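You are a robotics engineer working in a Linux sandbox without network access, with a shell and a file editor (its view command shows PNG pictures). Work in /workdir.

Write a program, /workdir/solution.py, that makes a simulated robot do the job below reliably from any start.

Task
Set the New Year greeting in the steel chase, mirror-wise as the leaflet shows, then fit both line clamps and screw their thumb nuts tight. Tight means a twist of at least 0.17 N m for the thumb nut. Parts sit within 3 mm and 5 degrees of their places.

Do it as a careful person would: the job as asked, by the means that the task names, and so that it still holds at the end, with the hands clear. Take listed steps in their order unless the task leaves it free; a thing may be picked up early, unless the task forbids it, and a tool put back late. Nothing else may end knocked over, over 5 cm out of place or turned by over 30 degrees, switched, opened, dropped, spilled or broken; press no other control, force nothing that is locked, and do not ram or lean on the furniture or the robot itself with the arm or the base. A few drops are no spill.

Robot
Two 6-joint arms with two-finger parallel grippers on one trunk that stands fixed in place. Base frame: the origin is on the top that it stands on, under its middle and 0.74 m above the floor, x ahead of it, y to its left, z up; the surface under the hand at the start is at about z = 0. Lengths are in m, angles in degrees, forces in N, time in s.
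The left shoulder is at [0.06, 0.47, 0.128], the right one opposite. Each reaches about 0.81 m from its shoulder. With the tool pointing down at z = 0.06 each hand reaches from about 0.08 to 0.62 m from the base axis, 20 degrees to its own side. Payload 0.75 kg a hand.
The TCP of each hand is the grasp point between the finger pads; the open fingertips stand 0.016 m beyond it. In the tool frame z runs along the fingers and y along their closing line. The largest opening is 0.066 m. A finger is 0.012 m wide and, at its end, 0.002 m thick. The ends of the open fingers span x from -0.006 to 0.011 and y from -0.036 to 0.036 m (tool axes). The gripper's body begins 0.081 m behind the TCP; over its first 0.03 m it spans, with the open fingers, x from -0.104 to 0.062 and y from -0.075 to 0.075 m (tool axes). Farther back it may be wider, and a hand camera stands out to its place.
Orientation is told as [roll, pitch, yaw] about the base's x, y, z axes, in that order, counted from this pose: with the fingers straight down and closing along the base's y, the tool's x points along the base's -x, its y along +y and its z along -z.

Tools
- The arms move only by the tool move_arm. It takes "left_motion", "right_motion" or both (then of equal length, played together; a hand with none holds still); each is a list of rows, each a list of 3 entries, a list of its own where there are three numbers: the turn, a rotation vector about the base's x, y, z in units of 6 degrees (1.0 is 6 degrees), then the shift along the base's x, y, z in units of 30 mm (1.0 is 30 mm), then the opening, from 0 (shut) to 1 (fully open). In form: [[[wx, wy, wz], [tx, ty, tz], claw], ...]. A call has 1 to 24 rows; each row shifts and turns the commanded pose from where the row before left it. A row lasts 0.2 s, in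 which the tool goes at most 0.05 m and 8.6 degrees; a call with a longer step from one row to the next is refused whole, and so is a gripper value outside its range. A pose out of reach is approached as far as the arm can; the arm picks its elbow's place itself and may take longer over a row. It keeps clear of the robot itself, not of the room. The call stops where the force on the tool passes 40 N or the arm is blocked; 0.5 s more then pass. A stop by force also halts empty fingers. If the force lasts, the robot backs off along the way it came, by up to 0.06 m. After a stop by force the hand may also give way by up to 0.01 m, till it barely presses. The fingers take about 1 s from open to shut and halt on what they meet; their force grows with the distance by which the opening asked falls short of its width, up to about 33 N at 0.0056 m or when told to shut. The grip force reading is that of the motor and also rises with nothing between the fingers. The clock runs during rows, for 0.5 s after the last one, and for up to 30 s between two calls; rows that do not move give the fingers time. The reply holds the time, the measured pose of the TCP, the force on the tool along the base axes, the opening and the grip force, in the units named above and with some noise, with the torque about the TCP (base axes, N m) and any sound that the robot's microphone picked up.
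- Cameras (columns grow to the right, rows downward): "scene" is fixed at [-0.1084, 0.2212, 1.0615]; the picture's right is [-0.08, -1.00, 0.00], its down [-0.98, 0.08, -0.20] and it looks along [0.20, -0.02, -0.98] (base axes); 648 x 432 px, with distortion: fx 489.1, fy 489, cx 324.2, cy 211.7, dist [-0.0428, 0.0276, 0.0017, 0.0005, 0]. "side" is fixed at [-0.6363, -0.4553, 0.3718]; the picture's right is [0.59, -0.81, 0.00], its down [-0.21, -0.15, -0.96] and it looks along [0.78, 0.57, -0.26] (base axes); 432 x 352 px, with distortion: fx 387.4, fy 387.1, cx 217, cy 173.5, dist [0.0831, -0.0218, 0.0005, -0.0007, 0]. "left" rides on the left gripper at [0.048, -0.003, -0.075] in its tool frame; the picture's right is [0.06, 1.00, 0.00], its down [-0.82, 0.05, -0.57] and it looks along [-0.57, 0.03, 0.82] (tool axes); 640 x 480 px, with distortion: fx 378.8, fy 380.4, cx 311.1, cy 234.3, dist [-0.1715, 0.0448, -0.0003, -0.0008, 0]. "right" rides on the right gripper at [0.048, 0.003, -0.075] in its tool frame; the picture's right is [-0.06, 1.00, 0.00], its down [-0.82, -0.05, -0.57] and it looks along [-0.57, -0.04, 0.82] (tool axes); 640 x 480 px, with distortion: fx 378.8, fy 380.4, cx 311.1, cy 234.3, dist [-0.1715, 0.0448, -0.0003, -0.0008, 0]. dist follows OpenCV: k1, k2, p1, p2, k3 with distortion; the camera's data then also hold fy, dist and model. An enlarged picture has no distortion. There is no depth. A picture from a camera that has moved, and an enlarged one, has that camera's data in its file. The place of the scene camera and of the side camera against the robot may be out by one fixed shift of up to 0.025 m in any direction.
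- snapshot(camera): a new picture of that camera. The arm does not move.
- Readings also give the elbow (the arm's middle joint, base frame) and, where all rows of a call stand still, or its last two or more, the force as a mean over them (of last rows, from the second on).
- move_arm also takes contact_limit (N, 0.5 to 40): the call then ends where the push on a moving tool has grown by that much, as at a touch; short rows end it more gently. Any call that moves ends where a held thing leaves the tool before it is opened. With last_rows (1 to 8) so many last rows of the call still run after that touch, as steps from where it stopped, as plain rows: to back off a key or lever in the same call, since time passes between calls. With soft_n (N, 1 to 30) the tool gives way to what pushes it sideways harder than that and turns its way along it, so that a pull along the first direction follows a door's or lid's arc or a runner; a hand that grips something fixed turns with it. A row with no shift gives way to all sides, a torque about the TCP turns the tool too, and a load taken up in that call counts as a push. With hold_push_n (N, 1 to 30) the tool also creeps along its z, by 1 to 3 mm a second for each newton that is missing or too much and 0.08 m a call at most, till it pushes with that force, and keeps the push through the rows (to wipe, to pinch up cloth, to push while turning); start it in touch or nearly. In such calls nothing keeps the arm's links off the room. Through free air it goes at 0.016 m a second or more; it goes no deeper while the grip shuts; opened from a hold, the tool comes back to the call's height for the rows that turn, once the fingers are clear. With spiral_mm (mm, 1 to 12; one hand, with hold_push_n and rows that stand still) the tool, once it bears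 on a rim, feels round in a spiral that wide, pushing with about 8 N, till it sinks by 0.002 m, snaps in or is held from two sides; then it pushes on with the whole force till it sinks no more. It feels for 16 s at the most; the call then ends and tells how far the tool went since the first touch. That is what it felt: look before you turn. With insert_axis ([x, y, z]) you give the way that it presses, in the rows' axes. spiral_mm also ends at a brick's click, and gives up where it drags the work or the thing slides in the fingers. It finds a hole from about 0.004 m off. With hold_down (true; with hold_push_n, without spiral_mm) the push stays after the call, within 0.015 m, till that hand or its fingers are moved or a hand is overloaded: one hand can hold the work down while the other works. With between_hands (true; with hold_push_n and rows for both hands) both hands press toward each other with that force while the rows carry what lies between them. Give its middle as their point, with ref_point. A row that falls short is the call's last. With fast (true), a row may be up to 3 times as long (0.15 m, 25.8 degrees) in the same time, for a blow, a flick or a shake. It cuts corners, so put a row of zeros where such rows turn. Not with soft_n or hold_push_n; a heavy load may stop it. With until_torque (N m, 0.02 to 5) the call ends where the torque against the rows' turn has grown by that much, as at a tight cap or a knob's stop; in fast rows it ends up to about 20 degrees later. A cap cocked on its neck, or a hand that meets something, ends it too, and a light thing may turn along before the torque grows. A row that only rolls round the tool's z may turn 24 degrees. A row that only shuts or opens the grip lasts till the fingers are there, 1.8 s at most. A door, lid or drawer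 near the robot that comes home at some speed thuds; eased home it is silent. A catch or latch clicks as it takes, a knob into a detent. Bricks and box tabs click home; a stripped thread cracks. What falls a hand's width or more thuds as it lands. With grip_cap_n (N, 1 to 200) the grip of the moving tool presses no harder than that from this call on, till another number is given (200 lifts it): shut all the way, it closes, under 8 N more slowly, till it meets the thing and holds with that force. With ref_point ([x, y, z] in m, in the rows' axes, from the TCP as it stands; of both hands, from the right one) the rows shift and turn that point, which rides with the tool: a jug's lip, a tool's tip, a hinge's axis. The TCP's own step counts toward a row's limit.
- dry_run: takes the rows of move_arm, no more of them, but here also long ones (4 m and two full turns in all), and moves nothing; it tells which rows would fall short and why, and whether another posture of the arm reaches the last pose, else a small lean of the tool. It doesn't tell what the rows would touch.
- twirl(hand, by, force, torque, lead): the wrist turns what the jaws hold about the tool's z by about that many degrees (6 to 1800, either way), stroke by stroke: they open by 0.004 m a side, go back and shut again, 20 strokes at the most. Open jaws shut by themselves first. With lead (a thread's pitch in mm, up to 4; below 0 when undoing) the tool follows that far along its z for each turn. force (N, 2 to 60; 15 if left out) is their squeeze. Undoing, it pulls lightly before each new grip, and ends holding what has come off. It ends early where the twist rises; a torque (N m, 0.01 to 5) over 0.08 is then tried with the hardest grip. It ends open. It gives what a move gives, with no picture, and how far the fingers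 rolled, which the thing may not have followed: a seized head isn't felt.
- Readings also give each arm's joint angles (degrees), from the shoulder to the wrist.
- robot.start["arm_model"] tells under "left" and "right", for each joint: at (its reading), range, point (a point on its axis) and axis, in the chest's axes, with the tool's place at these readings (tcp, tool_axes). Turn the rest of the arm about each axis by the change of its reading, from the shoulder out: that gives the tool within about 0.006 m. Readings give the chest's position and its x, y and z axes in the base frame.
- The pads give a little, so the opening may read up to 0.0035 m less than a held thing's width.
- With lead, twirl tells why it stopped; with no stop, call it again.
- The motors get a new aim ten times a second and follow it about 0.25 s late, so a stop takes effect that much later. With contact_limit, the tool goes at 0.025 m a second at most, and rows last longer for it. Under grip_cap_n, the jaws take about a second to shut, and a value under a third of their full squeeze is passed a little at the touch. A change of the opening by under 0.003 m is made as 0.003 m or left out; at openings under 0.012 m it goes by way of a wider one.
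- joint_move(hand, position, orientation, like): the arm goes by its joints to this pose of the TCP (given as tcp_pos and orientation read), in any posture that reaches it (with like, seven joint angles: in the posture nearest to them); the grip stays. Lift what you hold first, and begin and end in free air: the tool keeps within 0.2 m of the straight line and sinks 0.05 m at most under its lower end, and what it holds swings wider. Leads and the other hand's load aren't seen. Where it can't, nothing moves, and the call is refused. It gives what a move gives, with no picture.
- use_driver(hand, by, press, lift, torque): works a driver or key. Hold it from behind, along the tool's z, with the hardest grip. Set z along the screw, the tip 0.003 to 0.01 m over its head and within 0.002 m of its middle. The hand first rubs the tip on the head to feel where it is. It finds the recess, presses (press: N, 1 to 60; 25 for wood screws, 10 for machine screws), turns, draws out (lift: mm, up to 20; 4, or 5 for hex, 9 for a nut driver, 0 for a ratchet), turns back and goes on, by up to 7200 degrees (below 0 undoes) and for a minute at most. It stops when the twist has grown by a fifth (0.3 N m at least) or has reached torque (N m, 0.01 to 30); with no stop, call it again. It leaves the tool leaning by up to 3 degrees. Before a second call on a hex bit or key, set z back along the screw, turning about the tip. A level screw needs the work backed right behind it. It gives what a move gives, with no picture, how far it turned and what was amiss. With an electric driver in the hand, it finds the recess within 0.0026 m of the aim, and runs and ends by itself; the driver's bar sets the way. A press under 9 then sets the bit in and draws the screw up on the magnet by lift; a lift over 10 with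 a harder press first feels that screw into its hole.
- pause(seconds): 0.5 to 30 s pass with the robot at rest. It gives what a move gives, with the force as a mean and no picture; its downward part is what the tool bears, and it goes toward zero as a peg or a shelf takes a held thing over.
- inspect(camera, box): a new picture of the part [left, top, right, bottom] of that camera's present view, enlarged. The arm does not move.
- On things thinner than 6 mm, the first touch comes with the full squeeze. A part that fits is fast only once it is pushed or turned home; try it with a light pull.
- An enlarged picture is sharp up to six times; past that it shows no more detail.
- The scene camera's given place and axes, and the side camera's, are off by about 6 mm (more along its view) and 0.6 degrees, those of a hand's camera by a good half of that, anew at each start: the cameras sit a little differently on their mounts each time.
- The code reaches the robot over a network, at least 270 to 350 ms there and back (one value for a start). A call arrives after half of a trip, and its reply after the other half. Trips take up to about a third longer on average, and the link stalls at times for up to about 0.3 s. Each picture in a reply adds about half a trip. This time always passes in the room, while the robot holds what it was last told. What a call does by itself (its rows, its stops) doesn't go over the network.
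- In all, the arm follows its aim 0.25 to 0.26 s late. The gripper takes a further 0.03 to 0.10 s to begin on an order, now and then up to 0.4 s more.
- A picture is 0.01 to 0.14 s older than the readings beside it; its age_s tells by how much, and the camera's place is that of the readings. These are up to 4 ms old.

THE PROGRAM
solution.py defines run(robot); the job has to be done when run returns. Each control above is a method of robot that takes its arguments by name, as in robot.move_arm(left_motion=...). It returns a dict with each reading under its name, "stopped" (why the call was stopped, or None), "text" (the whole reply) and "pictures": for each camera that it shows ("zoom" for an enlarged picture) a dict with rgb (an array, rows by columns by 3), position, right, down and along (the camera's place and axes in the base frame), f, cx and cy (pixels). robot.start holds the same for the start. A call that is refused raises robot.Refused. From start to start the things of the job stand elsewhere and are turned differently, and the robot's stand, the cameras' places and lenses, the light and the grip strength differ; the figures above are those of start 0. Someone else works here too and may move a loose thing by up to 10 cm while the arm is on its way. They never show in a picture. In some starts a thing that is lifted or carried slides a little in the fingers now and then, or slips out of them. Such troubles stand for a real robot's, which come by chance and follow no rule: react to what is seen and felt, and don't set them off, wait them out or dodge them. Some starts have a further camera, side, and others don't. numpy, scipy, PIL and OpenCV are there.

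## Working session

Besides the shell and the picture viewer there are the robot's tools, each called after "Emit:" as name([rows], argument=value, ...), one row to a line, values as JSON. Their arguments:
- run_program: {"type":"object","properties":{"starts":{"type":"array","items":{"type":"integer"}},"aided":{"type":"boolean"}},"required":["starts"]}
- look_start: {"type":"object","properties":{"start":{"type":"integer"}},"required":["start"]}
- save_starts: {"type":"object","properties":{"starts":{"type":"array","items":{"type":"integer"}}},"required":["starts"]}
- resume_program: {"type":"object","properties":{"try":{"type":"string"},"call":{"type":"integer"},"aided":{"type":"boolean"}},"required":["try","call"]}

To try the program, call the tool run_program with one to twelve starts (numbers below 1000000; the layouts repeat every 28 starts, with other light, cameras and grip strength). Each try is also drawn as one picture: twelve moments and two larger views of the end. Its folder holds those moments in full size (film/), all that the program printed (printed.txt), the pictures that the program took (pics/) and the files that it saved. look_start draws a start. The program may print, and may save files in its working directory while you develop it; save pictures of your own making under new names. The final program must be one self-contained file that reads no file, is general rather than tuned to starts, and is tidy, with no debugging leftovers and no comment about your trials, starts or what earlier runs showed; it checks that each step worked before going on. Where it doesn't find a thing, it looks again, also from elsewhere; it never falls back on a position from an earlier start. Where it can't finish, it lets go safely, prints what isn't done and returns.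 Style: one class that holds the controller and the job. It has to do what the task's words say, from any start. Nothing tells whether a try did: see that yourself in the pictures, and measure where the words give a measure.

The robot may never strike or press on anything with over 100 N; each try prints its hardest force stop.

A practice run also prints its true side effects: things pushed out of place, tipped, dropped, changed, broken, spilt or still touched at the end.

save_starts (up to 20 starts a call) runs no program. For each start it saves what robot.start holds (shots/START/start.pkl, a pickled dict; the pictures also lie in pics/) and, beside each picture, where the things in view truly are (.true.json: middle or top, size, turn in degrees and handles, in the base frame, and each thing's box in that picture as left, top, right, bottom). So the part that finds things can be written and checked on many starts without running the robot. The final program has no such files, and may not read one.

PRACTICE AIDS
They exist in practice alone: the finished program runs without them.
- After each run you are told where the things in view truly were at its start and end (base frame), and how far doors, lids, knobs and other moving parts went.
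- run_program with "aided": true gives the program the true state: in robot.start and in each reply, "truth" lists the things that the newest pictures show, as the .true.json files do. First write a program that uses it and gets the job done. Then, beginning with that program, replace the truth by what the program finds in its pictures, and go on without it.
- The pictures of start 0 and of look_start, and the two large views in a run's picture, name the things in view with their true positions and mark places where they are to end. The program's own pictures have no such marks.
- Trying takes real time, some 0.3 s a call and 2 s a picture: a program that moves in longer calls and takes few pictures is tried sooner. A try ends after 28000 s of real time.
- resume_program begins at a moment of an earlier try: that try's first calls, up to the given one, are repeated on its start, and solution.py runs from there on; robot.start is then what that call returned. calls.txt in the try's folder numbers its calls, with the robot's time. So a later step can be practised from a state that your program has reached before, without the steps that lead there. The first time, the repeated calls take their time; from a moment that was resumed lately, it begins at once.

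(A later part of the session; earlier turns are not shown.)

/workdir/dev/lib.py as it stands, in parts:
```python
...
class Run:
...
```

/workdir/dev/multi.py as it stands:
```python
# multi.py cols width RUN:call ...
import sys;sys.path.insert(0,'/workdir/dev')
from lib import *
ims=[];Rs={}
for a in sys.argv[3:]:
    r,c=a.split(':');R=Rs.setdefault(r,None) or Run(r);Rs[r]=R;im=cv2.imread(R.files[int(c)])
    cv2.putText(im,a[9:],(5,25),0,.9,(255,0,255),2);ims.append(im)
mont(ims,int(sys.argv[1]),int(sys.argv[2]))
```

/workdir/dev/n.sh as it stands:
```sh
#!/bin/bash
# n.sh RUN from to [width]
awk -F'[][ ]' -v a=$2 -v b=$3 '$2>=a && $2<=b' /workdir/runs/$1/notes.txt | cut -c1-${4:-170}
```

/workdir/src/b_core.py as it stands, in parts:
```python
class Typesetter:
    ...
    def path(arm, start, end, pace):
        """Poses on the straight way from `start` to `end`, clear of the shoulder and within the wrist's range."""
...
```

Emit:
run_program(starts=[1067,1069,1070,1071,1072,1073,1074,1075,1076,1077,1078,1079], aided=true)

```text
start 1067: the program ran to its end; ended at 1083 s after 768 calls; force stops 0; side effects: none; picture: runs/046_start1067/film.png
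truly, at the start (base frame, m): steel type chase middle [0.147, 0.036, 0.015], turned -85.0 degrees; blank spacer middle [0.101, -0.17, 0.017], turned -67.0 degrees; letter h type middle [0.268, 0.331, 0.019], turned -90.0 degrees; letter a type middle [0.168, 0.278, 0.019], turned -90.0 degrees; letter p type middle [0.054, -0.189, 0.019], turned -67.0 degrees; letter p type middle [0.118, 0.33, 0.019], turned -90.0 degrees; letter y type middle [0.219, 0.226, 0.019], turned -90.0 degrees; blank spacer middle [0.119, 0.226, 0.017], turned -90.0 degrees; line clamp middle [0.269, 0.256, 0.013], turned -90.0 degrees; star type middle [0.075, -0.237, 0.019], turned -67.0 degrees; figure two type middle [0.121, -0.218, 0.019], turned -67.0 degrees; figure nought type middle [0.049, -0.304, 0.019], turned -67.0 degrees; figure two type middle [0.118, 0.278, 0.019], turned -90.0 degrees; figure seven type middle [0.008, -0.208, 0.019], turned -67.0 degrees; star type middle [0.168, 0.33, 0.019], turned -90.0 degrees; line clamp middle [0.157, -0.176, 0.013], turned -67.0 degrees
truly, at the end (base frame, m): steel type chase middle [0.147, 0.037, 0.015], turned -85.0 degrees; blank spacer middle [0.164, 0.082, 0.018], turned -86.0 degrees; letter h type middle [0.171, 0.006, 0.02], turned -85.0 degrees; letter a type middle [0.169, 0.023, 0.02], turned -86.0 degrees; letter p type middle [0.168, 0.039, 0.02], turned -86.0 degrees; letter p type middle [0.167, 0.054, 0.02], turned -86.0 degrees; letter y type middle [0.166, 0.069, 0.02], turned -86.0 degrees; blank spacer middle [0.172, -0.007, 0.018], turned -85.0 degrees; line clamp middle [0.162, 0.111, 0.014], turned 95.0 degrees; star type middle [0.129, -0.003, 0.02], turned -85.0 degrees; figure two type middle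 [0.128, 0.015, 0.02], turned -85.0 degrees; figure nought type middle [0.127, 0.029, 0.02], turned -85.0 degrees; figure two type middle [0.126, 0.043, 0.02], turned -85.0 degrees; figure seven type middle [0.124, 0.057, 0.02], turned -85.0 degrees; star type middle [0.123, 0.074, 0.02], turned -85.0 degrees; line clamp middle [0.132, -0.038, 0.014], turned -85.0 degrees
The greeting is set, both clamps are fitted and both nuts are tight.
worst [1.3 1.  0. ]
cpu 86 setbacks 1 ['345:the 2 is not where it was']

start 1069: the program ran to its end; ended at 1022 s after 777 calls; force stops 0; side effects: none; picture: runs/046_start1069/film.png
truly, at the start (base frame, m): steel type chase middle [0.283, 0.031, 0.015], turned -95.0 degrees; blank spacer middle [0.197, -0.192, 0.017], turned -104.0 degrees; letter h type middle [0.309, 0.386, 0.019], turned -59.0 degrees; letter a type middle [0.25, 0.29, 0.019], turned -59.0 degrees; letter p type middle [0.149, -0.18, 0.019], turned -104.0 degrees; letter p type middle [0.181, 0.309, 0.019], turned -59.0 degrees; letter y type middle [0.32, 0.271, 0.019], turned -59.0 degrees; blank spacer middle [0.234, 0.22, 0.017], turned -59.0 degrees; line clamp middle [0.348, 0.322, 0.013], turned -59.0 degrees; star type middle [0.136, -0.23, 0.019], turned -104.0 degrees; figure two type middle [0.184, -0.243, 0.019], turned -104.0 degrees; figure nought type middle [0.074, -0.268, 0.019], turned -104.0 degrees; figure two type middle [0.207, 0.264, 0.019], turned -59.0 degrees; figure seven type middle [0.1, -0.167, 0.019], turned -104.0 degrees; star type middle [0.223, 0.334, 0.019], turned -59.0 degrees; line clamp middle [0.239, -0.232, 0.013], turned -104.0 degrees
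truly, at the end (base frame, m): steel type chase middle [0.282, 0.031, 0.015], turned -95.0 degrees; blank spacer middle [0.299, -0.017, 0.018], turned -95.0 degrees; letter h type middle [0.3, -0.003, 0.02], turned -95.0 degrees; letter a type middle [0.302, 0.014, 0.02], turned -95.0 degrees; letter p type middle [0.304, 0.044, 0.02], turned -95.0 degrees; letter p type middle [0.304, 0.03, 0.02], turned -95.0 degrees; letter y type middle [0.306, 0.06, 0.02], turned -95.0 degrees; blank spacer middle [0.307, 0.073, 0.018], turned -95.0 degrees; line clamp middle [0.31, 0.103, 0.014], turned 85.0 degrees; star type middle [0.258, -0.004, 0.02], turned -95.0 degrees; figure two type middle [0.26, 0.014, 0.02], turned -95.0 degrees; figure nought type middle [0.261, 0.027, 0.02], turned -95.0 degrees; figure two type middle [0.262, 0.041, 0.02], turned -96.0 degrees; figure seven type middle [0.263, 0.055, 0.02], turned -95.0 degrees; star type middle [0.265, 0.072, 0.02], turned -95.0 degrees; line clamp middle [0.255, -0.04, 0.014], turned -96.0 degrees
The greeting is set, both clamps are fitted and both nuts are tight.
worst [1.5 1.  0. ]
cpu 79 setbacks 2 ['220:the space is not where it was']

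start 1070: the program ran to its end; ended at 1082 s after 767 calls; force stops 0; side effects: none; picture: runs/046_start1070/film.png
truly, at the start (base frame, m): steel type chase middle [0.189, 0.041, 0.015], turned -99.0 degrees; blank spacer middle [0.072, -0.143, 0.017], turned -92.0 degrees; letter h type middle [0.215, 0.316, 0.019], turned -89.0 degrees; letter a type middle [0.116, 0.263, 0.019], turned -89.0 degrees; letter p type middle [0.022, -0.142, 0.019], turned -92.0 degrees; letter p type middle [0.065, 0.314, 0.019], turned -89.0 degrees; letter y type middle [0.167, 0.212, 0.019], turned -89.0 degrees; blank spacer middle [0.067, 0.21, 0.017], turned -89.0 degrees; line clamp middle [0.217, 0.242, 0.013], turned -89.0 degrees; star type middle [0.021, -0.194, 0.019], turned -92.0 degrees; figure two type middle [0.071, -0.195, 0.019], turned -92.0 degrees; figure nought type middle [-0.031, -0.244, 0.019], turned -92.0 degrees; figure two type middle [0.066, 0.262, 0.019], turned -89.0 degrees; figure seven type middle [-0.028, -0.14, 0.019], turned -92.0 degrees; star type middle [0.115, 0.315, 0.019], turned -89.0 degrees; line clamp middle [0.121, -0.172, 0.013], turned -92.0 degrees
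truly, at the end (base frame, m): steel type chase middle [0.189, 0.04, 0.015], turned -98.0 degrees; blank spacer middle [0.215, 0.081, 0.018], turned -98.0 degrees; letter h type middle [0.205, 0.005, 0.02], turned -98.0 degrees; letter a type middle [0.208, 0.022, 0.02], turned -98.0 degrees; letter p type middle [0.209, 0.038, 0.02], turned -98.0 degrees; letter p type middle [0.212, 0.052, 0.02], turned -98.0 degrees; letter y type middle [0.214, 0.068, 0.02], turned -98.0 degrees; blank spacer middle [0.203, -0.008, 0.018], turned -98.0 degrees; line clamp middle [0.22, 0.111, 0.014], turned 81.0 degrees; star type middle [0.163, 0.005, 0.02], turned -98.0 degrees; figure two type middle [0.165, 0.023, 0.02], turned -98.0 degrees; figure nought type middle [0.167, 0.037, 0.02], turned -98.0 degrees; figure two type middle [0.169, 0.052, 0.02], turned -98.0 degrees; figure seven type middle [0.171, 0.065, 0.02], turned -98.0 degrees; star type middle [0.173, 0.083, 0.02], turned -98.0 degrees; line clamp middle [0.158, -0.029, 0.014], turned -98.0 degrees
The greeting is set, both clamps are fitted and both nuts are tight.
worst [1.4 1.  0. ]
cpu 75 setbacks 1 []

start 1071: the program ran to its end; ended at 1105 s after 793 calls; force stops 0; side effects: none; picture: runs/046_start1071/film.png
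truly, at the start (base frame, m): steel type chase middle [0.185, 0.007, 0.015], turned -86.0 degrees; blank spacer middle [0.092, -0.155, 0.017], turned -88.0 degrees; letter h type middle [0.235, 0.335, 0.019], turned -73.0 degrees; letter a type middle [0.154, 0.256, 0.019], turned -73.0 degrees; letter p type middle [0.042, -0.156, 0.019], turned -88.0 degrees; letter p type middle [0.091, 0.292, 0.019], turned -73.0 degrees; letter y type middle [0.217, 0.221, 0.019], turned -73.0 degrees; blank spacer middle [0.121, 0.192, 0.017], turned -73.0 degrees; line clamp middle [0.256, 0.263, 0.013], turned -73.0 degrees; star type middle [0.043, -0.208, 0.019], turned -88.0 degrees; figure two type middle [0.093, -0.207, 0.019], turned -88.0 degrees; figure nought type middle [-0.005, -0.261, 0.019], turned -88.0 degrees; figure two type middle [0.106, 0.242, 0.019], turned -73.0 degrees; figure seven type middle [-0.008, -0.158, 0.019], turned -88.0 degrees; star type middle [0.139, 0.306, 0.019], turned -73.0 degrees; line clamp middle [0.142, -0.181, 0.013], turned -88.0 degrees
truly, at the end (base frame, m): steel type chase middle [0.185, 0.007, 0.015], turned -86.0 degrees; blank spacer middle [0.209, -0.037, 0.018], turned -86.0 degrees; letter h type middle [0.209, -0.024, 0.02], turned -85.0 degrees; letter a type middle [0.207, -0.007, 0.02], turned -85.0 degrees; letter p type middle [0.206, 0.009, 0.02], turned -85.0 degrees; letter p type middle [0.205, 0.024, 0.02], turned -84.0 degrees; letter y type middle [0.204, 0.04, 0.02], turned -86.0 degrees; blank spacer middle [0.203, 0.054, 0.018], turned -86.0 degrees; line clamp middle [0.201, 0.082, 0.014], turned 94.0 degrees; star type middle [0.167, -0.032, 0.02], turned -86.0 degrees; figure two type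 middle [0.164, 0.014, 0.02], turned -86.0 degrees; figure nought type middle [0.165, 0.0, 0.02], turned -86.0 degrees; figure two type middle [0.166, -0.014, 0.02], turned -86.0 degrees; figure seven type middle [0.163, 0.027, 0.02], turned -86.0 degrees; star type middle [0.162, 0.045, 0.02], turned -86.0 degrees; line clamp middle [0.169, -0.067, 0.014], turned -86.0 degrees
The greeting is set, both clamps are fitted and both nuts are tight.
worst [1.3 2.  0. ]
cpu 88 setbacks 2 []

start 1072: the program ran to its end; ended at 1022 s after 763 calls; force stops 0; side effects: none; picture: runs/046_start1072/film.png
truly, at the start (base frame, m): steel type chase middle [0.243, 0.047, 0.015], turned -106.0 degrees; blank spacer middle [0.308, -0.145, 0.017], turned -83.0 degrees; letter h type middle [0.35, 0.375, 0.019], turned -81.0 degrees; letter a type middle [0.26, 0.307, 0.019], turned -81.0 degrees; letter p type middle [0.258, -0.151, 0.019], turned -83.0 degrees; letter p type middle [0.202, 0.351, 0.019], turned -81.0 degrees; letter y type middle [0.317, 0.264, 0.019], turned -81.0 degrees; blank spacer middle [0.219, 0.248, 0.017], turned -81.0 degrees; line clamp middle [0.362, 0.301, 0.013], turned -81.0 degrees; star type middle [0.265, -0.203, 0.019], turned -83.0 degrees; figure two type middle [0.314, -0.197, 0.019], turned -83.0 degrees; figure nought type middle [0.222, -0.261, 0.019], turned -83.0 degrees; figure two type middle [0.21, 0.299, 0.019], turned -81.0 degrees; figure seven type middle [0.209, -0.158, 0.019], turned -83.0 degrees; star type middle [0.251, 0.359, 0.019], turned -81.0 degrees; line clamp middle [0.361, -0.166, 0.013], turned -83.0 degrees
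truly, at the end (base frame, m): steel type chase middle [0.243, 0.047, 0.015], turned -106.0 degrees; blank spacer middle [0.276, 0.083, 0.018], turned -106.0 degrees; letter h type middle [0.254, 0.01, 0.02], turned -106.0 degrees; letter a type middle [0.259, 0.026, 0.02], turned -106.0 degrees; letter p type middle [0.267, 0.056, 0.02], turned -106.0 degrees; letter p type middle [0.264, 0.042, 0.02], turned -106.0 degrees; letter y type middle [0.272, 0.07, 0.02], turned -106.0 degrees; blank spacer middle [0.251, -0.003, 0.018], turned -106.0 degrees; line clamp middle [0.283, 0.111, 0.014], turned 75.0 degrees; star type middle [0.212, 0.015, 0.02], turned -106.0 degrees; figure two type middle [0.218, 0.033, 0.02], turned -106.0 degrees; figure nought type middle [0.221, 0.046, 0.02], turned -106.0 degrees; figure two type middle [0.225, 0.06, 0.02], turned -106.0 degrees; figure seven type middle [0.229, 0.073, 0.02], turned -106.0 degrees; star type middle [0.234, 0.091, 0.02], turned -106.0 degrees; line clamp middle [0.203, -0.018, 0.014], turned -106.0 degrees
The greeting is set, both clamps are fitted and both nuts are tight.
worst [1.3 1.  0. ]
cpu 77 setbacks 0 []

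start 1073: the program ran to its end; ended at 1065 s after 817 calls; force stops 0; side effects: none; picture: runs/046_start1073/film.png
truly, at the start (base frame, m): steel type chase middle [0.159, 0.067, 0.015], turned -124.0 degrees; blank spacer middle [0.247, -0.156, 0.017], turned -95.0 degrees; letter h type middle [0.327, 0.37, 0.019], turned -90.0 degrees; letter a type middle [0.227, 0.319, 0.019], turned -90.0 degrees; letter p type middle [0.197, -0.151, 0.019], turned -95.0 degrees; letter p type middle [0.177, 0.371, 0.019], turned -90.0 degrees; letter y type middle [0.276, 0.267, 0.019], turned -90.0 degrees; blank spacer middle [0.176, 0.267, 0.017], turned -90.0 degrees; line clamp middle [0.326, 0.296, 0.013], turned -90.0 degrees; star type middle [0.193, -0.203, 0.019], turned -95.0 degrees; figure two type middle [0.243, -0.208, 0.019], turned -95.0 degrees; figure nought type middle [0.138, -0.251, 0.019], turned -95.0 degrees; figure two type middle [0.177, 0.319, 0.019], turned -90.0 degrees; figure seven type middle [0.148, -0.147, 0.019], turned -95.0 degrees; star type middle [0.227, 0.371, 0.019], turned -90.0 degrees; line clamp middle [0.295, -0.188, 0.013], turned -95.0 degrees
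truly, at the end (base frame, m): steel type chase middle [0.158, 0.068, 0.015], turned -123.0 degrees; blank spacer middle [0.2, 0.094, 0.018], turned -123.0 degrees; letter h type middle [0.158, 0.029, 0.02], turned -123.0 degrees; letter a type middle [0.167, 0.044, 0.02], turned -123.0 degrees; letter p type middle [0.176, 0.057, 0.02], turned -123.0 degrees; letter p type middle [0.184, 0.07, 0.02], turned -123.0 degrees; letter y type middle [0.193, 0.083, 0.02], turned -123.0 degrees; blank spacer middle [0.15, 0.018, 0.018], turned -123.0 degrees; line clamp middle [0.216, 0.118, 0.014], turned 56.0 degrees; star type middle [0.119, 0.048, 0.02], turned -124.0 degrees; figure two type middle [0.129, 0.063, 0.02], turned -123.0 degrees; figure nought type middle [0.137, 0.075, 0.02], turned -123.0 degrees; figure two type middle [0.145, 0.086, 0.02], turned -123.0 degrees; figure seven type middle [0.152, 0.097, 0.02], turned -123.0 degrees; star type middle [0.162, 0.113, 0.02], turned -124.0 degrees; line clamp middle [0.1, 0.018, 0.014], turned -124.0 degrees
The greeting is set, both clamps are fitted and both nuts are tight.
worst [1. 1. 0.]
cpu 76 setbacks 2 ['744:the right arm does not get there', '760:the right arm does not get there']

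start 1074: the program ran to its end; ended at 1107 s after 794 calls; force stops 0; side effects: none; picture: runs/046_start1074/film.png
truly, at the start (base frame, m): steel type chase middle [0.129, 0.009, 0.015], turned -80.0 degrees; blank spacer middle [0.2, -0.188, 0.017], turned -103.0 degrees; letter h type middle [0.185, 0.326, 0.019], turned -90.0 degrees; letter a type middle [0.085, 0.274, 0.019], turned -90.0 degrees; letter p type middle [0.151, -0.177, 0.019], turned -103.0 degrees; letter p type middle [0.035, 0.326, 0.019], turned -90.0 degrees; letter y type middle [0.135, 0.222, 0.019], turned -90.0 degrees; blank spacer middle [0.035, 0.222, 0.017], turned -90.0 degrees; line clamp middle [0.185, 0.251, 0.013], turned -90.0 degrees; star type middle [0.139, -0.228, 0.019], turned -103.0 degrees; figure two type middle [0.188, -0.239, 0.019], turned -103.0 degrees; figure nought type middle [0.078, -0.267, 0.019], turned -103.0 degrees; figure two type middle [0.035, 0.274, 0.019], turned -90.0 degrees; figure seven type middle [0.102, -0.165, 0.019], turned -103.0 degrees; star type middle [0.085, 0.326, 0.019], turned -90.0 degrees; line clamp middle [0.242, -0.227, 0.013], turned -103.0 degrees
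truly, at the end (base frame, m): steel type chase middle [0.128, 0.022, 0.015], turned -81.0 degrees; blank spacer middle [0.156, -0.02, 0.018], turned -81.0 degrees; letter h type middle [0.154, -0.007, 0.02], turned -81.0 degrees; letter a type middle [0.151, 0.01, 0.02], turned -81.0 degrees; letter p type middle [0.148, 0.026, 0.02], turned -81.0 degrees; letter p type middle [0.146, 0.04, 0.02], turned -81.0 degrees; letter y type middle [0.144, 0.056, 0.02], turned -81.0 degrees; blank spacer middle [0.142, 0.069, 0.018], turned -81.0 degrees; line clamp middle [0.137, 0.098, 0.014], turned 99.0 degrees; star type middle [0.101, 0.058, 0.02], turned -81.0 degrees; figure two type middle [0.106, 0.027, 0.02], turned -81.0 degrees; figure nought type middle [0.108, 0.014, 0.02], turned -81.0 degrees; figure two type middle [0.11, 0.0, 0.02], turned 99.0 degrees; figure seven type middle [0.104, 0.041, 0.02], turned -81.0 degrees; star type middle [0.113, -0.018, 0.02], turned -81.0 degrees; line clamp middle [0.119, -0.054, 0.014], turned -81.0 degrees
The greeting is set, both clamps are fitted and both nuts are tight.
worst [  1.4 180.  180. ]
cpu 86 setbacks 3 ['202:the Y is not where it was', '393:the star does not go in', '406:the chase has moved']

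start 1075: the program ran to its end; ended at 1042 s after 795 calls; force stops 0; side effects: none; picture: runs/046_start1075/film.png
truly, at the start (base frame, m): steel type chase middle [0.189, 0.022, 0.015], turned -102.0 degrees; blank spacer middle [0.206, -0.163, 0.017], turned -90.0 degrees; letter h type middle [0.225, 0.324, 0.019], turned -80.0 degrees; letter a type middle [0.135, 0.255, 0.019], turned -80.0 degrees; letter p type middle [0.156, -0.163, 0.019], turned -90.0 degrees; letter p type middle [0.077, 0.297, 0.019], turned -80.0 degrees; letter y type middle [0.194, 0.212, 0.019], turned -80.0 degrees; blank spacer middle [0.095, 0.195, 0.017], turned -80.0 degrees; line clamp middle [0.238, 0.25, 0.013], turned -80.0 degrees; star type middle [0.156, -0.215, 0.019], turned -90.0 degrees; figure two type middle [0.206, -0.215, 0.019], turned -90.0 degrees; figure nought type middle [0.105, -0.267, 0.019], turned -90.0 degrees; figure two type middle [0.086, 0.246, 0.019], turned -80.0 degrees; figure seven type middle [0.106, -0.163, 0.019], turned -90.0 degrees; star type middle [0.126, 0.306, 0.019], turned -80.0 degrees; line clamp middle [0.256, -0.191, 0.013], turned -90.0 degrees
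truly, at the end (base frame, m): steel type chase middle [0.187, 0.023, 0.015], turned -101.0 degrees; blank spacer middle [0.2, -0.026, 0.018], turned -101.0 degrees; letter h type middle [0.202, -0.013, 0.02], turned -100.0 degrees; letter a type middle [0.205, 0.004, 0.02], turned -100.0 degrees; letter p type middle [0.208, 0.02, 0.02], turned -100.0 degrees; letter p type middle [0.211, 0.034, 0.02], turned -100.0 degrees; letter y type middle [0.214, 0.049, 0.02], turned -100.0 degrees; blank spacer middle [0.217, 0.063, 0.018], turned -101.0 degrees; line clamp middle [0.222, 0.092, 0.014], turned 79.0 degrees; star type middle [0.16, -0.01, 0.02], turned -101.0 degrees; figure two type middle [0.163, 0.007, 0.02], turned -101.0 degrees; figure nought type middle [0.166, 0.022, 0.02], turned -101.0 degrees; figure two type middle [0.169, 0.035, 0.02], turned -101.0 degrees; figure seven type middle [0.171, 0.048, 0.02], turned -101.0 degrees; star type middle [0.174, 0.066, 0.02], turned -101.0 degrees; line clamp middle [0.153, -0.045, 0.014], turned -100.0 degrees
The greeting is set, both clamps are fitted and both nuts are tight.
worst [1.3 1.  0. ]
cpu 95 setbacks 2 ['226:the Y is not where it was']

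start 1076: the program ran to its end; ended at 1018 s after 739 calls; force stops 0; side effects: none; picture: runs/046_start1076/film.png
truly, at the start (base frame, m): steel type chase middle [0.179, 0.03, 0.015], turned -70.0 degrees; blank spacer middle [0.161, -0.166, 0.017], turned -63.0 degrees; letter h type middle [0.192, 0.346, 0.019], turned -75.0 degrees; letter a type middle [0.11, 0.269, 0.019], turned -75.0 degrees; letter p type middle [0.116, -0.188, 0.019], turned -63.0 degrees; letter p type middle [0.048, 0.306, 0.019], turned -75.0 degrees; letter y type middle [0.172, 0.232, 0.019], turned -75.0 degrees; blank spacer middle [0.075, 0.206, 0.017], turned -75.0 degrees; line clamp middle [0.212, 0.274, 0.013], turned -75.0 degrees; star type middle [0.139, -0.235, 0.019], turned -63.0 degrees; figure two type middle [0.184, -0.212, 0.019], turned -63.0 degrees; figure nought type middle [0.118, -0.303, 0.019], turned -63.0 degrees; figure two type middle [0.062, 0.256, 0.019], turned -75.0 degrees; figure seven type middle [0.071, -0.211, 0.019], turned -63.0 degrees; star type middle [0.096, 0.319, 0.019], turned -75.0 degrees; line clamp middle [0.218, -0.168, 0.013], turned -63.0 degrees
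truly, at the end (base frame, m): steel type chase middle [0.178, 0.03, 0.015], turned -70.0 degrees; blank spacer middle [0.182, 0.079, 0.018], turned -70.0 degrees; letter h type middle [0.208, 0.007, 0.02], turned -70.0 degrees; letter a type middle [0.203, 0.023, 0.02], turned -70.0 degrees; letter p type middle [0.192, 0.052, 0.02], turned -70.0 degrees; letter p type middle [0.197, 0.038, 0.02], turned -70.0 degrees; letter y type middle [0.187, 0.066, 0.02], turned -70.0 degrees; blank spacer middle [0.213, -0.006, 0.018], turned -70.0 degrees; line clamp middle [0.173, 0.107, 0.014], turned 110.0 degrees; star type middle [0.145, 0.061, 0.02], turned -70.0 degrees; figure two type middle [0.155, 0.031, 0.02], turned -70.0 degrees; figure nought type middle [0.16, 0.018, 0.02], turned -70.0 degrees; figure two type middle [0.165, 0.005, 0.02], turned -70.0 degrees; figure seven type middle [0.151, 0.044, 0.02], turned -70.0 degrees; star type middle [0.171, -0.012, 0.02], turned -70.0 degrees; line clamp middle [0.183, -0.046, 0.014], turned -71.0 degrees
The greeting is set, both clamps are fitted and both nuts are tight.
worst [1.4 1.  0. ]
cpu 71 setbacks 0 []

start 1077: the program ran to its end; ended at 1088 s after 802 calls; force stops 0; side effects: none; picture: runs/046_start1077/film.png
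truly, at the start (base frame, m): steel type chase middle [0.284, 0.039, 0.015], turned -112.0 degrees; blank spacer middle [0.288, -0.195, 0.017], turned -92.0 degrees; letter h type middle [0.337, 0.323, 0.019], turned -98.0 degrees; letter a type middle [0.231, 0.286, 0.019], turned -98.0 degrees; letter p type middle [0.238, -0.193, 0.019], turned -92.0 degrees; letter p type middle [0.189, 0.345, 0.019], turned -98.0 degrees; letter y type middle [0.273, 0.228, 0.019], turned -98.0 degrees; blank spacer middle [0.174, 0.242, 0.017], turned -98.0 degrees; line clamp middle [0.326, 0.249, 0.013], turned -98.0 degrees; star type middle [0.236, -0.245, 0.019], turned -92.0 degrees; figure two type middle [0.286, -0.247, 0.019], turned -92.0 degrees; figure nought type middle [0.185, -0.296, 0.019], turned -92.0 degrees; figure two type middle [0.181, 0.293, 0.019], turned -98.0 degrees; figure seven type middle [0.188, -0.192, 0.019], turned -92.0 degrees; star type middle [0.238, 0.338, 0.019], turned -98.0 degrees; line clamp middle [0.337, -0.224, 0.013], turned -92.0 degrees
truly, at the end (base frame, m): steel type chase middle [0.282, 0.041, 0.015], turned -111.0 degrees; blank spacer middle [0.285, -0.009, 0.018], turned -111.0 degrees; letter h type middle [0.29, 0.004, 0.02], turned -110.0 degrees; letter a type middle [0.296, 0.02, 0.02], turned -110.0 degrees; letter p type middle [0.307, 0.048, 0.02], turned -110.0 degrees; letter p type middle [0.302, 0.035, 0.02], turned -110.0 degrees; letter y type middle [0.312, 0.063, 0.02], turned -110.0 degrees; blank spacer middle [0.317, 0.075, 0.018], turned -110.0 degrees; line clamp middle [0.327, 0.103, 0.014], turned 69.0 degrees; star type middle [0.249, 0.014, 0.02], turned -111.0 degrees; figure two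 type middle [0.255, 0.031, 0.02], turned -110.0 degrees; figure nought type middle [0.26, 0.044, 0.02], turned -110.0 degrees; figure two type middle [0.265, 0.057, 0.02], turned -110.0 degrees; figure seven type middle [0.269, 0.069, 0.02], turned -111.0 degrees; star type middle [0.276, 0.086, 0.02], turned -111.0 degrees; line clamp middle [0.236, -0.02, 0.014], turned -110.0 degrees
The greeting is set, both clamps are fitted and both nuts are tight.
worst [1.5 1.  0. ]
cpu 82 setbacks 2 ['483:the nut does not sit on its stud']

start 1078: the program ran to its end; ended at 1024 s after 780 calls; force stops 0; side effects: none; picture: runs/046_start1078/film.png
truly, at the start (base frame, m): steel type chase middle [0.17, 0.002, 0.015], turned -97.0 degrees; blank spacer middle [0.15, -0.191, 0.017], turned -79.0 degrees; letter h type middle [0.311, 0.296, 0.019], turned -98.0 degrees; letter a type middle [0.204, 0.259, 0.019], turned -98.0 degrees; letter p type middle [0.101, -0.2, 0.019], turned -79.0 degrees; letter p type middle [0.162, 0.318, 0.019], turned -98.0 degrees; letter y type middle [0.246, 0.201, 0.019], turned -98.0 degrees; blank spacer middle [0.147, 0.215, 0.017], turned -98.0 degrees; line clamp middle [0.3, 0.222, 0.013], turned -98.0 degrees; star type middle [0.111, -0.251, 0.019], turned -79.0 degrees; figure two type middle [0.16, -0.242, 0.019], turned -79.0 degrees; figure nought type middle [0.071, -0.312, 0.019], turned -79.0 degrees; figure two type middle [0.155, 0.267, 0.019], turned -98.0 degrees; figure seven type middle [0.052, -0.21, 0.019], turned -79.0 degrees; star type middle [0.212, 0.311, 0.019], turned -98.0 degrees; line clamp middle [0.204, -0.209, 0.013], turned -79.0 degrees
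truly, at the end (base frame, m): steel type chase middle [0.17, 0.002, 0.015], turned -97.0 degrees; blank spacer middle [0.186, -0.046, 0.018], turned -97.0 degrees; letter h type middle [0.187, -0.033, 0.02], turned -97.0 degrees; letter a type middle [0.189, -0.015, 0.02], turned -97.0 degrees; letter p type middle [0.191, 0.0, 0.02], turned -97.0 degrees; letter p type middle [0.193, 0.015, 0.02], turned -97.0 degrees; letter y type middle [0.195, 0.031, 0.02], turned -97.0 degrees; blank spacer middle [0.196, 0.044, 0.018], turned -97.0 degrees; line clamp middle [0.199, 0.072, 0.014], turned 83.0 degrees; star type middle [0.145, -0.033, 0.02], turned -97.0 degrees; figure two type middle [0.15, 0.013, 0.02], turned -97.0 degrees; figure nought type middle [0.149, -0.001, 0.02], turned -97.0 degrees; figure two type middle [0.147, -0.015, 0.02], turned -97.0 degrees; figure seven type middle [0.152, 0.026, 0.02], turned -97.0 degrees; star type middle [0.154, 0.044, 0.02], turned -97.0 degrees; line clamp middle [0.141, -0.068, 0.014], turned -97.0 degrees
The greeting is set, both clamps are fitted and both nuts are tight.
worst [1. 0. 0.]
cpu 93 setbacks 2 ['396:the clamp is not where it was']

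start 1079: the program ran to its end; ended at 1034 s after 762 calls; force stops 0; side effects: none; picture: runs/046_start1079/film.png
truly, at the start (base frame, m): steel type chase middle [0.251, 0.031, 0.015], turned -81.0 degrees; blank spacer middle [0.25, -0.159, 0.017], turned -65.0 degrees; letter h type middle [0.295, 0.384, 0.019], turned -73.0 degrees; letter a type middle [0.214, 0.305, 0.019], turned -73.0 degrees; letter p type middle [0.205, -0.18, 0.019], turned -65.0 degrees; letter p type middle [0.151, 0.34, 0.019], turned -73.0 degrees; letter y type middle [0.278, 0.27, 0.019], turned -73.0 degrees; blank spacer middle [0.182, 0.24, 0.017], turned -73.0 degrees; line clamp middle [0.317, 0.313, 0.013], turned -73.0 degrees; star type middle [0.226, -0.227, 0.019], turned -65.0 degrees; figure two type middle [0.272, -0.206, 0.019], turned -65.0 degrees; figure nought type middle [0.203, -0.295, 0.019], turned -65.0 degrees; figure two type middle [0.167, 0.29, 0.019], turned -73.0 degrees; figure seven type middle [0.159, -0.201, 0.019], turned -65.0 degrees; star type middle [0.199, 0.355, 0.019], turned -73.0 degrees; line clamp middle [0.307, -0.163, 0.013], turned -65.0 degrees
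truly, at the end (base frame, m): steel type chase middle [0.25, 0.031, 0.015], turned -81.0 degrees; blank spacer middle [0.278, -0.011, 0.018], turned -81.0 degrees; letter h type middle [0.276, 0.003, 0.02], turned -81.0 degrees; letter a type middle [0.274, 0.02, 0.02], turned -81.0 degrees; letter p type middle [0.269, 0.05, 0.02], turned -81.0 degrees; letter p type middle [0.271, 0.035, 0.02], turned -81.0 degrees; letter y type middle [0.267, 0.065, 0.02], turned -81.0 degrees; blank spacer middle [0.265, 0.078, 0.018], turned -81.0 degrees; line clamp middle [0.26, 0.107, 0.014], turned 99.0 degrees; star type middle [0.235, -0.01, 0.02], turned -81.0 degrees; figure two type middle [0.233, 0.009, 0.02], turned -81.0 degrees; figure nought type middle [0.231, 0.023, 0.02], turned -81.0 degrees; figure two type middle [0.229, 0.036, 0.02], turned -81.0 degrees; figure seven type middle [0.226, 0.049, 0.02], turned -81.0 degrees; star type middle [0.224, 0.067, 0.02], turned -81.0 degrees; line clamp middle [0.241, -0.045, 0.014], turned -81.0 degrees
The greeting is set, both clamps are fitted and both nuts are tight.
worst [1.6 0.  0. ]
cpu 81 setbacks 0 []
```

```bash
cd /workdir; grep TRUTH runs/046_start1074/notes.txt; dev/n.sh 046_start1074 300 425 150 | grep -E "LUMP|plan|SETBACK|picked|above|sunk|release|PLACED|STOP|TEXT|FAIL"; python - <<'E'
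import sys;sys.path.insert(0,'dev')
from lib import *
R=Run('046_start1074');print([c for c in R.files if 335<c<425])
E
```

```text
[794 1106s] TRUTH space:0.5/0/0 H:0.7/0/0 A:0.8/0/0 P:0.9/0/0 P:1.0/0/0 Y:0.5/0/0 space:0.6/0/0 star:0.6/0/0 7:1.3/0/0 2:0.7/0/0 0:1.4/0/0 2:1.2/180/180 star:1.3/0/0 clamp:0.2/0/0 clamp:0.2/0/0
[301 424s]   PLACED 7 [-0.5  0.3  0.  -0.1 -0.  -0. ] chase [128.5   7.1 -80. ]
[302 424s]  plan right 2 cost 0.0 head 180 tilt 0 [ 187.6 -239.6]
[311 436s]   picked [-0.2  0.  -0.4] op 17.0 N 30.1
[318 445s]   above [ -1.3 -20.2  18.2   0.1  -0.4   0. ] err [ 1.4  0.7 -1.8] F [-2.7  1.4  4.1] op 17.0
[319 447s]   sunk/1 [ -3.8 -20.8  10.8  -0.    0.2   0. ] err [-0.8  0.3  0.3] F [-3.1  0.9  4.2] op 17.0
[320 448s]   release [ -8.3 -20.9   9.   -0.1  -0.2   0. ] err [-0.5  0.1  1. ] F [14.9 -4.7  0.4] op 17.0
[323 451s]   PLACED 2 [-0.5  0.3  0.  -0.  -0.  -0.1] chase [128.7   7.2 -80. ]
[324 451s]  plan right 0 cost 0.2 head 180 tilt 0 [  80.1 -267.9]
[333 463s]   picked [-0.   0.   0.2] op 17.0 N 30.2
[340 472s]   above [ 11.4 -20.9  19.7   0.2   0.2   0.2] err [ 0.5  0.  -0.3] F [-2.5 -0.6  4. ] op 17.0
[341 474s]   sunk/1 [ 11.3 -21.2  10.6  -0.2   0.1  -0.1] err [ 0.3 -0.1  0.1] F [-2.5  1.4  4.5] op 17.0
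[345 479s]   release [  6.  -21.5   8.5  -0.2  -0.   -0.3] err [ 2.5 -0.4  0.5] F [14.6 -3.7  2.5] op 17.0
[348 481s]   PLACED 0 [-0.4  0.   0.   0.  -0.   0. ] chase [128.7   7.6 -80.1]
[352 489s]  plan left 2 cost 0.3 head -0 tilt 0 [ 34.2 267.1]
[360 500s]   picked [0.4 0.  0.1] op 17.0 N 30.2
[367 510s]   above [ 24.6 -21.1  20.4  -0.1   0.2   0.1] err [-0.3 -0.   0.4] F [2.7 0.3 3.6] op 17.0
[368 512s]   sunk/1 [ 25.  -21.   10.7  -0.2  -0.3   0.4] err [-0.1  0.1  0.2] F [ 2.9 -0.2  3.8] op 17.0
[369 513s]   release [ 19.8 -21.1   7.5  -0.1  -0.1   0.1] err [-0.2  0.  -0.5] F [15.8 -2.2 -2.1] op 17.0
[372 516s]   PLACED 2 [-0.2  0.3 -0.  -0.   0.1 -0.1] chase [128.8   7.3 -80. ]
[373 516s]  plan left star cost 1.5 head -0 tilt 0 [ 84.2 320.3]
[382 528s]   picked [-0.8  0.  -0.1] op 17.0 N 29.6
[389 538s]   above [ 42.  -20.6  17.1   0.3   0.    0.1] err [-1.4  0.3 -2.9] F [10.6 -0.5 -0.1] op 17.0
[391 558s] TEXT ['the left tool went since the first touch: [0.0, 0.0017, -0.0004]']
[393 560s] SETBACK the star does not go in
[393 560s]   sunk/4 [ 41.4 -22.1  54.8   0.2  -1.7  -0.2] err [-1.6 -1.   7.4] F [-13.3   1.1  -3.8] op 17.0
[399 566s]   above [ 49.6 -22.4  30.9  -0.1  -1.5  -0.1] err [ 5.5 -1.4 10.9] F [14.5 -1.9 19.5] op 17.0
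[401 579s] STOP stopped in row 2 (left hand): it sank and bears again, or is held from two sides; the comm
[401 579s] TEXT ['the left tool went since the first touch: [0.0006, -0.0013, -0.019]']
[401 579s]   sunk/2 [ 50.5 -20.9   8.3   1.6   0.1  -0.4] err [0. 0. 0.] F [-0.7 -0.1  3.2] op 17.0
[403 583s]   release [ 36.3 -20.6   9.    0.1  -1.1  -0.1] err [4.3 0.3 1. ] F [30.2 -2.7 -3.7] op 17.0
[406 585s]    track chase  FAIL sh 0.82 vis 0.29 like 1.00 surp 11.2 [-9.4  1.4 -0.6  0.2  0.3 -0.8]
[406 585s] SETBACK the chase has moved
[406 585s]   PLACED star [-2.1 -0.   0.  -0.  -0.  -0. ] chase [127.8  20.3 -80.9]
[408 588s]  plan left star cost 2.0 head -0 tilt 0 [113.4 -22.3]
[417 597s]   picked [ 0.8  0.  -2.6] op 17.0 N 29.8
[424 605s]   above [ 43.6 -20.9  20.9  -0.1  -0.    0.2] err [0.2 0.1 0.9] F [3.  0.3 3.8] op 17.0
[337, 339, 348, 355, 357, 359, 364, 366, 372, 377, 379, 381, 386, 388, 396, 398, 406, 411, 413, 416, 421, 423]
```

```bash
cd /workdir; python dev/multi.py 3 600 046_start1074:372 046_start1074:386 046_start1074:388 046_start1074:396 046_start1074:398 046_start1074:406; dev/n.sh 046_start1074 377 399 150 | grep -E "track|arrive"; python - <<'E'
import pickle,numpy as np
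np.set_printoptions(precision=1,suppress=True,linewidth=200)
P=pickle.load(open('runs/046_start1074/log.pkl','rb'));L=P['log']
for c in list(range(383,404)):
    n,kw,r=L[c]
    if n=='move_arm':
        rows=kw['left_motion'];print(c,len(rows),np.sum([x[1] for x in rows],0)*30,np.array(r['left_tcp_pos'])*1e3,r['left_orientation'],r['left_ft_force'],np.array(r['left_joint angles'])[[0,1,3,4,5,6]])
for c in (372,388,396,398,406):
    print(c,[(t['name'][:11],np.round(np.array(t['centre'])*1e3,1).tolist(),t['yaw'],t.get('tilt')) for t in P['truths'][c] if 'two' in t['name'] or 'star' in t['name']])
E
```

```text
[377 522s]    track star  OK sh 0.97 vis 1.00 like 0.92 surp 0.9 [ 0.8  0.  -1.9 -0.   0.   0. ]
[379 524s]    track star  OK sh 0.97 vis 1.00 like 0.89 surp 0.7 [ 0.5  0.1 -0.9 -0.   0.   0. ]
[380 526s]   arrive [ 0.3  0.7 -0.7] calls 1
[381 526s]    track star  OK sh 0.97 vis 1.00 like 0.92 surp 0.9 [-0.2 -0.2  0.   0.   0.  -0. ]
[386 534s]    track star held OK sh 0.93 vis 0.85 like 0.87 surp 0.5 [ 0.   0.1 -0.3 -0.1  0.4 -0.1]
[386 534s]    track chase  OK sh 0.99 vis 0.24 like 1.00 surp 0.6 [ 0.3 -0.1  0.   0.  -0.1  0. ]
[388 536s]    track star held OK sh 0.95 vis 0.85 like 0.86 surp 0.2 [ 0.1  0.  -0.2 -0.   0.1  0. ]
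[388 536s]    track chase  OK sh 0.99 vis 0.23 like 1.00 surp 0.6 [-0.   0.   0.2  0.1 -0.  -0. ]
[396 562s]    track star held OK sh 0.95 vis 0.85 like 0.89 surp 0.9 [ 0.3  0.  -0.4 -0.   0.5  0. ]
[396 562s]    track chase  OK sh 0.98 vis 0.24 like 1.00 surp 0.4 [-0.1 -0.   0.1  0.1 -0.   0.1]
[398 564s]    track star held OK sh 0.95 vis 0.85 like 0.88 surp 0.6 [ 0.2  0.  -0.5 -0.   0.3  0. ]
[398 564s]    track chase  OK sh 0.99 vis 0.23 like 1.00 surp 0.4 [-0.1  0.   0.   0.  -0.  -0. ]
383 3 [ 1.7 -4.1 47.8] [ 95.8 317.6  75.7] [5.1, 0.8, -95.2] [1.0, -1.8, -8.3] [ 83.4 -32.7 150.1  -5.9  62.5  -9.1]
384 13 [  16.8 -362.     0.1] [115.1 -43.8  74.2] [5.8, -0.8, -84.3] [0.1, 13.8, -2.8] [86.1 35.2 67.6 -5.9 76.7  3.1]
385 1 [  1.9   1.7 -13.1] [114.4 -46.2  66.2] [5.4, -0.7, -84.2] [-0.3, -1.0, 3.1] [86.1 36.2 67.2 -5.6 76.2  3.3]
387 2 [ -0.1   0.2 -13.1] [113.9 -47.2  54.2] [5.4, -1.2, -84.3] [0.4, -2.6, 3.1] [86.1 36.7 68.7 -5.7 73.7  3.4]
389 1 [ 0.5 -0.7  2.3] [115.2 -44.9  44.6] [6.0, -1.4, -84.3] [1.3, -10.5, -0.1] [86.2 36.7 70.7 -6.3 71.5  3.9]
390 4 [  0.3  -0.7 -15.5] [114.6 -46.7  41.2] [5.6, -1.8, -84.5] [0.7, -2.1, 4.4] [86.2 37.  70.9 -6.  70.6  3.7]
391 2 [0. 0. 0.] [114.4 -45.2  35.2] [5.8, -2.2, -85.0] [1.3, -3.7, 7.2] [86.2 36.8 72.5 -6.3 68.8  3.5]
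392 3 [-0.4 -1.  61.4] [113.6 -38.4  72.3] [6.0, -2.3, -84.4] [1.2, 0.6, -6.3] [86.3 33.  71.7 -6.3 73.2  3.7]
394 1 [ 1.6 -1.2 -8.6] [114.  -44.5  75.8] [5.7, -1.6, -84.0] [-1.3, 15.2, -2.4] [86.2 34.7 68.  -5.9 76.   3.6]
395 1 [ -0.4   2.  -13.6] [114.1 -45.3  67.7] [5.6, -1.8, -84.1] [-0.3, -2.8, 3.2] [86.2 35.1 68.9 -5.9 74.5  3.6]
397 2 [  0.   -0.4 -13.3] [114.2 -47.7  58.4] [5.6, -2.3, -84.2] [0.7, -7.7, 13.7] [86.2 35.8 69.5 -6.  72.7  3.8]
399 1 [ 0.   1.2 -8.9] [114.2 -51.4  58.6] [5.8, -3.7, -84.6] [0.7, -14.6, 19.5] [86.3 35.5 70.2 -6.3 70.9  3.8]
400 4 [  0.7   3.7 -16. ] [114.4 -51.2  55.3] [5.6, -4.5, -84.7] [0.1, -10.4, 23.1] [86.3 35.1 71.6 -6.2 69.1  3.7]
401 2 [0. 0. 0.] [115.  -53.2  36.3] [7.4, -2.1, -85.0] [-0.2, 0.7, 3.2] [86.8 38.5 69.3 -7.9 70.5  4.4]
402 6 [-0.1 12.2  7. ] [114.3 -47.1  36.9] [6.0, -3.7, -85.1] [2.4, -30.8, -3.7] [86.3 36.1 73.5 -6.6 67.1  3.8]
403 3 [-1.9  8.4 -0.6] [113.5 -38.4  36.7] [5.8, -3.3, -85.1] [2.6, -30.2, -3.7] [86.3 34.6 76.2 -6.5 66.3  3.8]
372 [('star type', [102.0, 45.0, 20.0], -80.0, 0), ('figure two ', [107.0, 14.0, 20.0], -80.0, 0), ('figure two ', [112.0, -13.0, 20.0], -80.0, 0), ('star type', [85.0, 326.0, 19.0], -90.0, 0)]
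388 [('star type', [102.0, 45.0, 20.0], -80.0, 0), ('figure two ', [107.0, 14.0, 20.0], -80.0, 0), ('figure two ', [112.0, -13.0, 20.0], -80.0, 0), ('star type', [115.0, -38.0, 39.0], -80.0, 1)]
396 [('star type', [102.0, 45.0, 20.0], -80.0, 0), ('figure two ', [107.0, 14.0, 20.0], -80.0, 0), ('figure two ', [114.0, -22.0, 20.0], -81.0, 0), ('star type', [115.0, -36.0, 52.0], -80.0, 1)]
398 [('star type', [102.0, 45.0, 20.0], -80.0, 0), ('figure two ', [107.0, 14.0, 20.0], -80.0, 0), ('figure two ', [114.0, -23.0, 20.0], -81.0, 4), ('star type', [115.0, -38.0, 43.0], -80.0, 0)]
406 [('star type', [101.0, 58.0, 20.0], -81.0, 0), ('figure two ', [106.0, 27.0, 20.0], -81.0, 0), ('figure two ', [111.0, -5.0, 15.0], -78.0, 90), ('star type', [115.0, -29.0, 20.0], -81.0, 0)]
```

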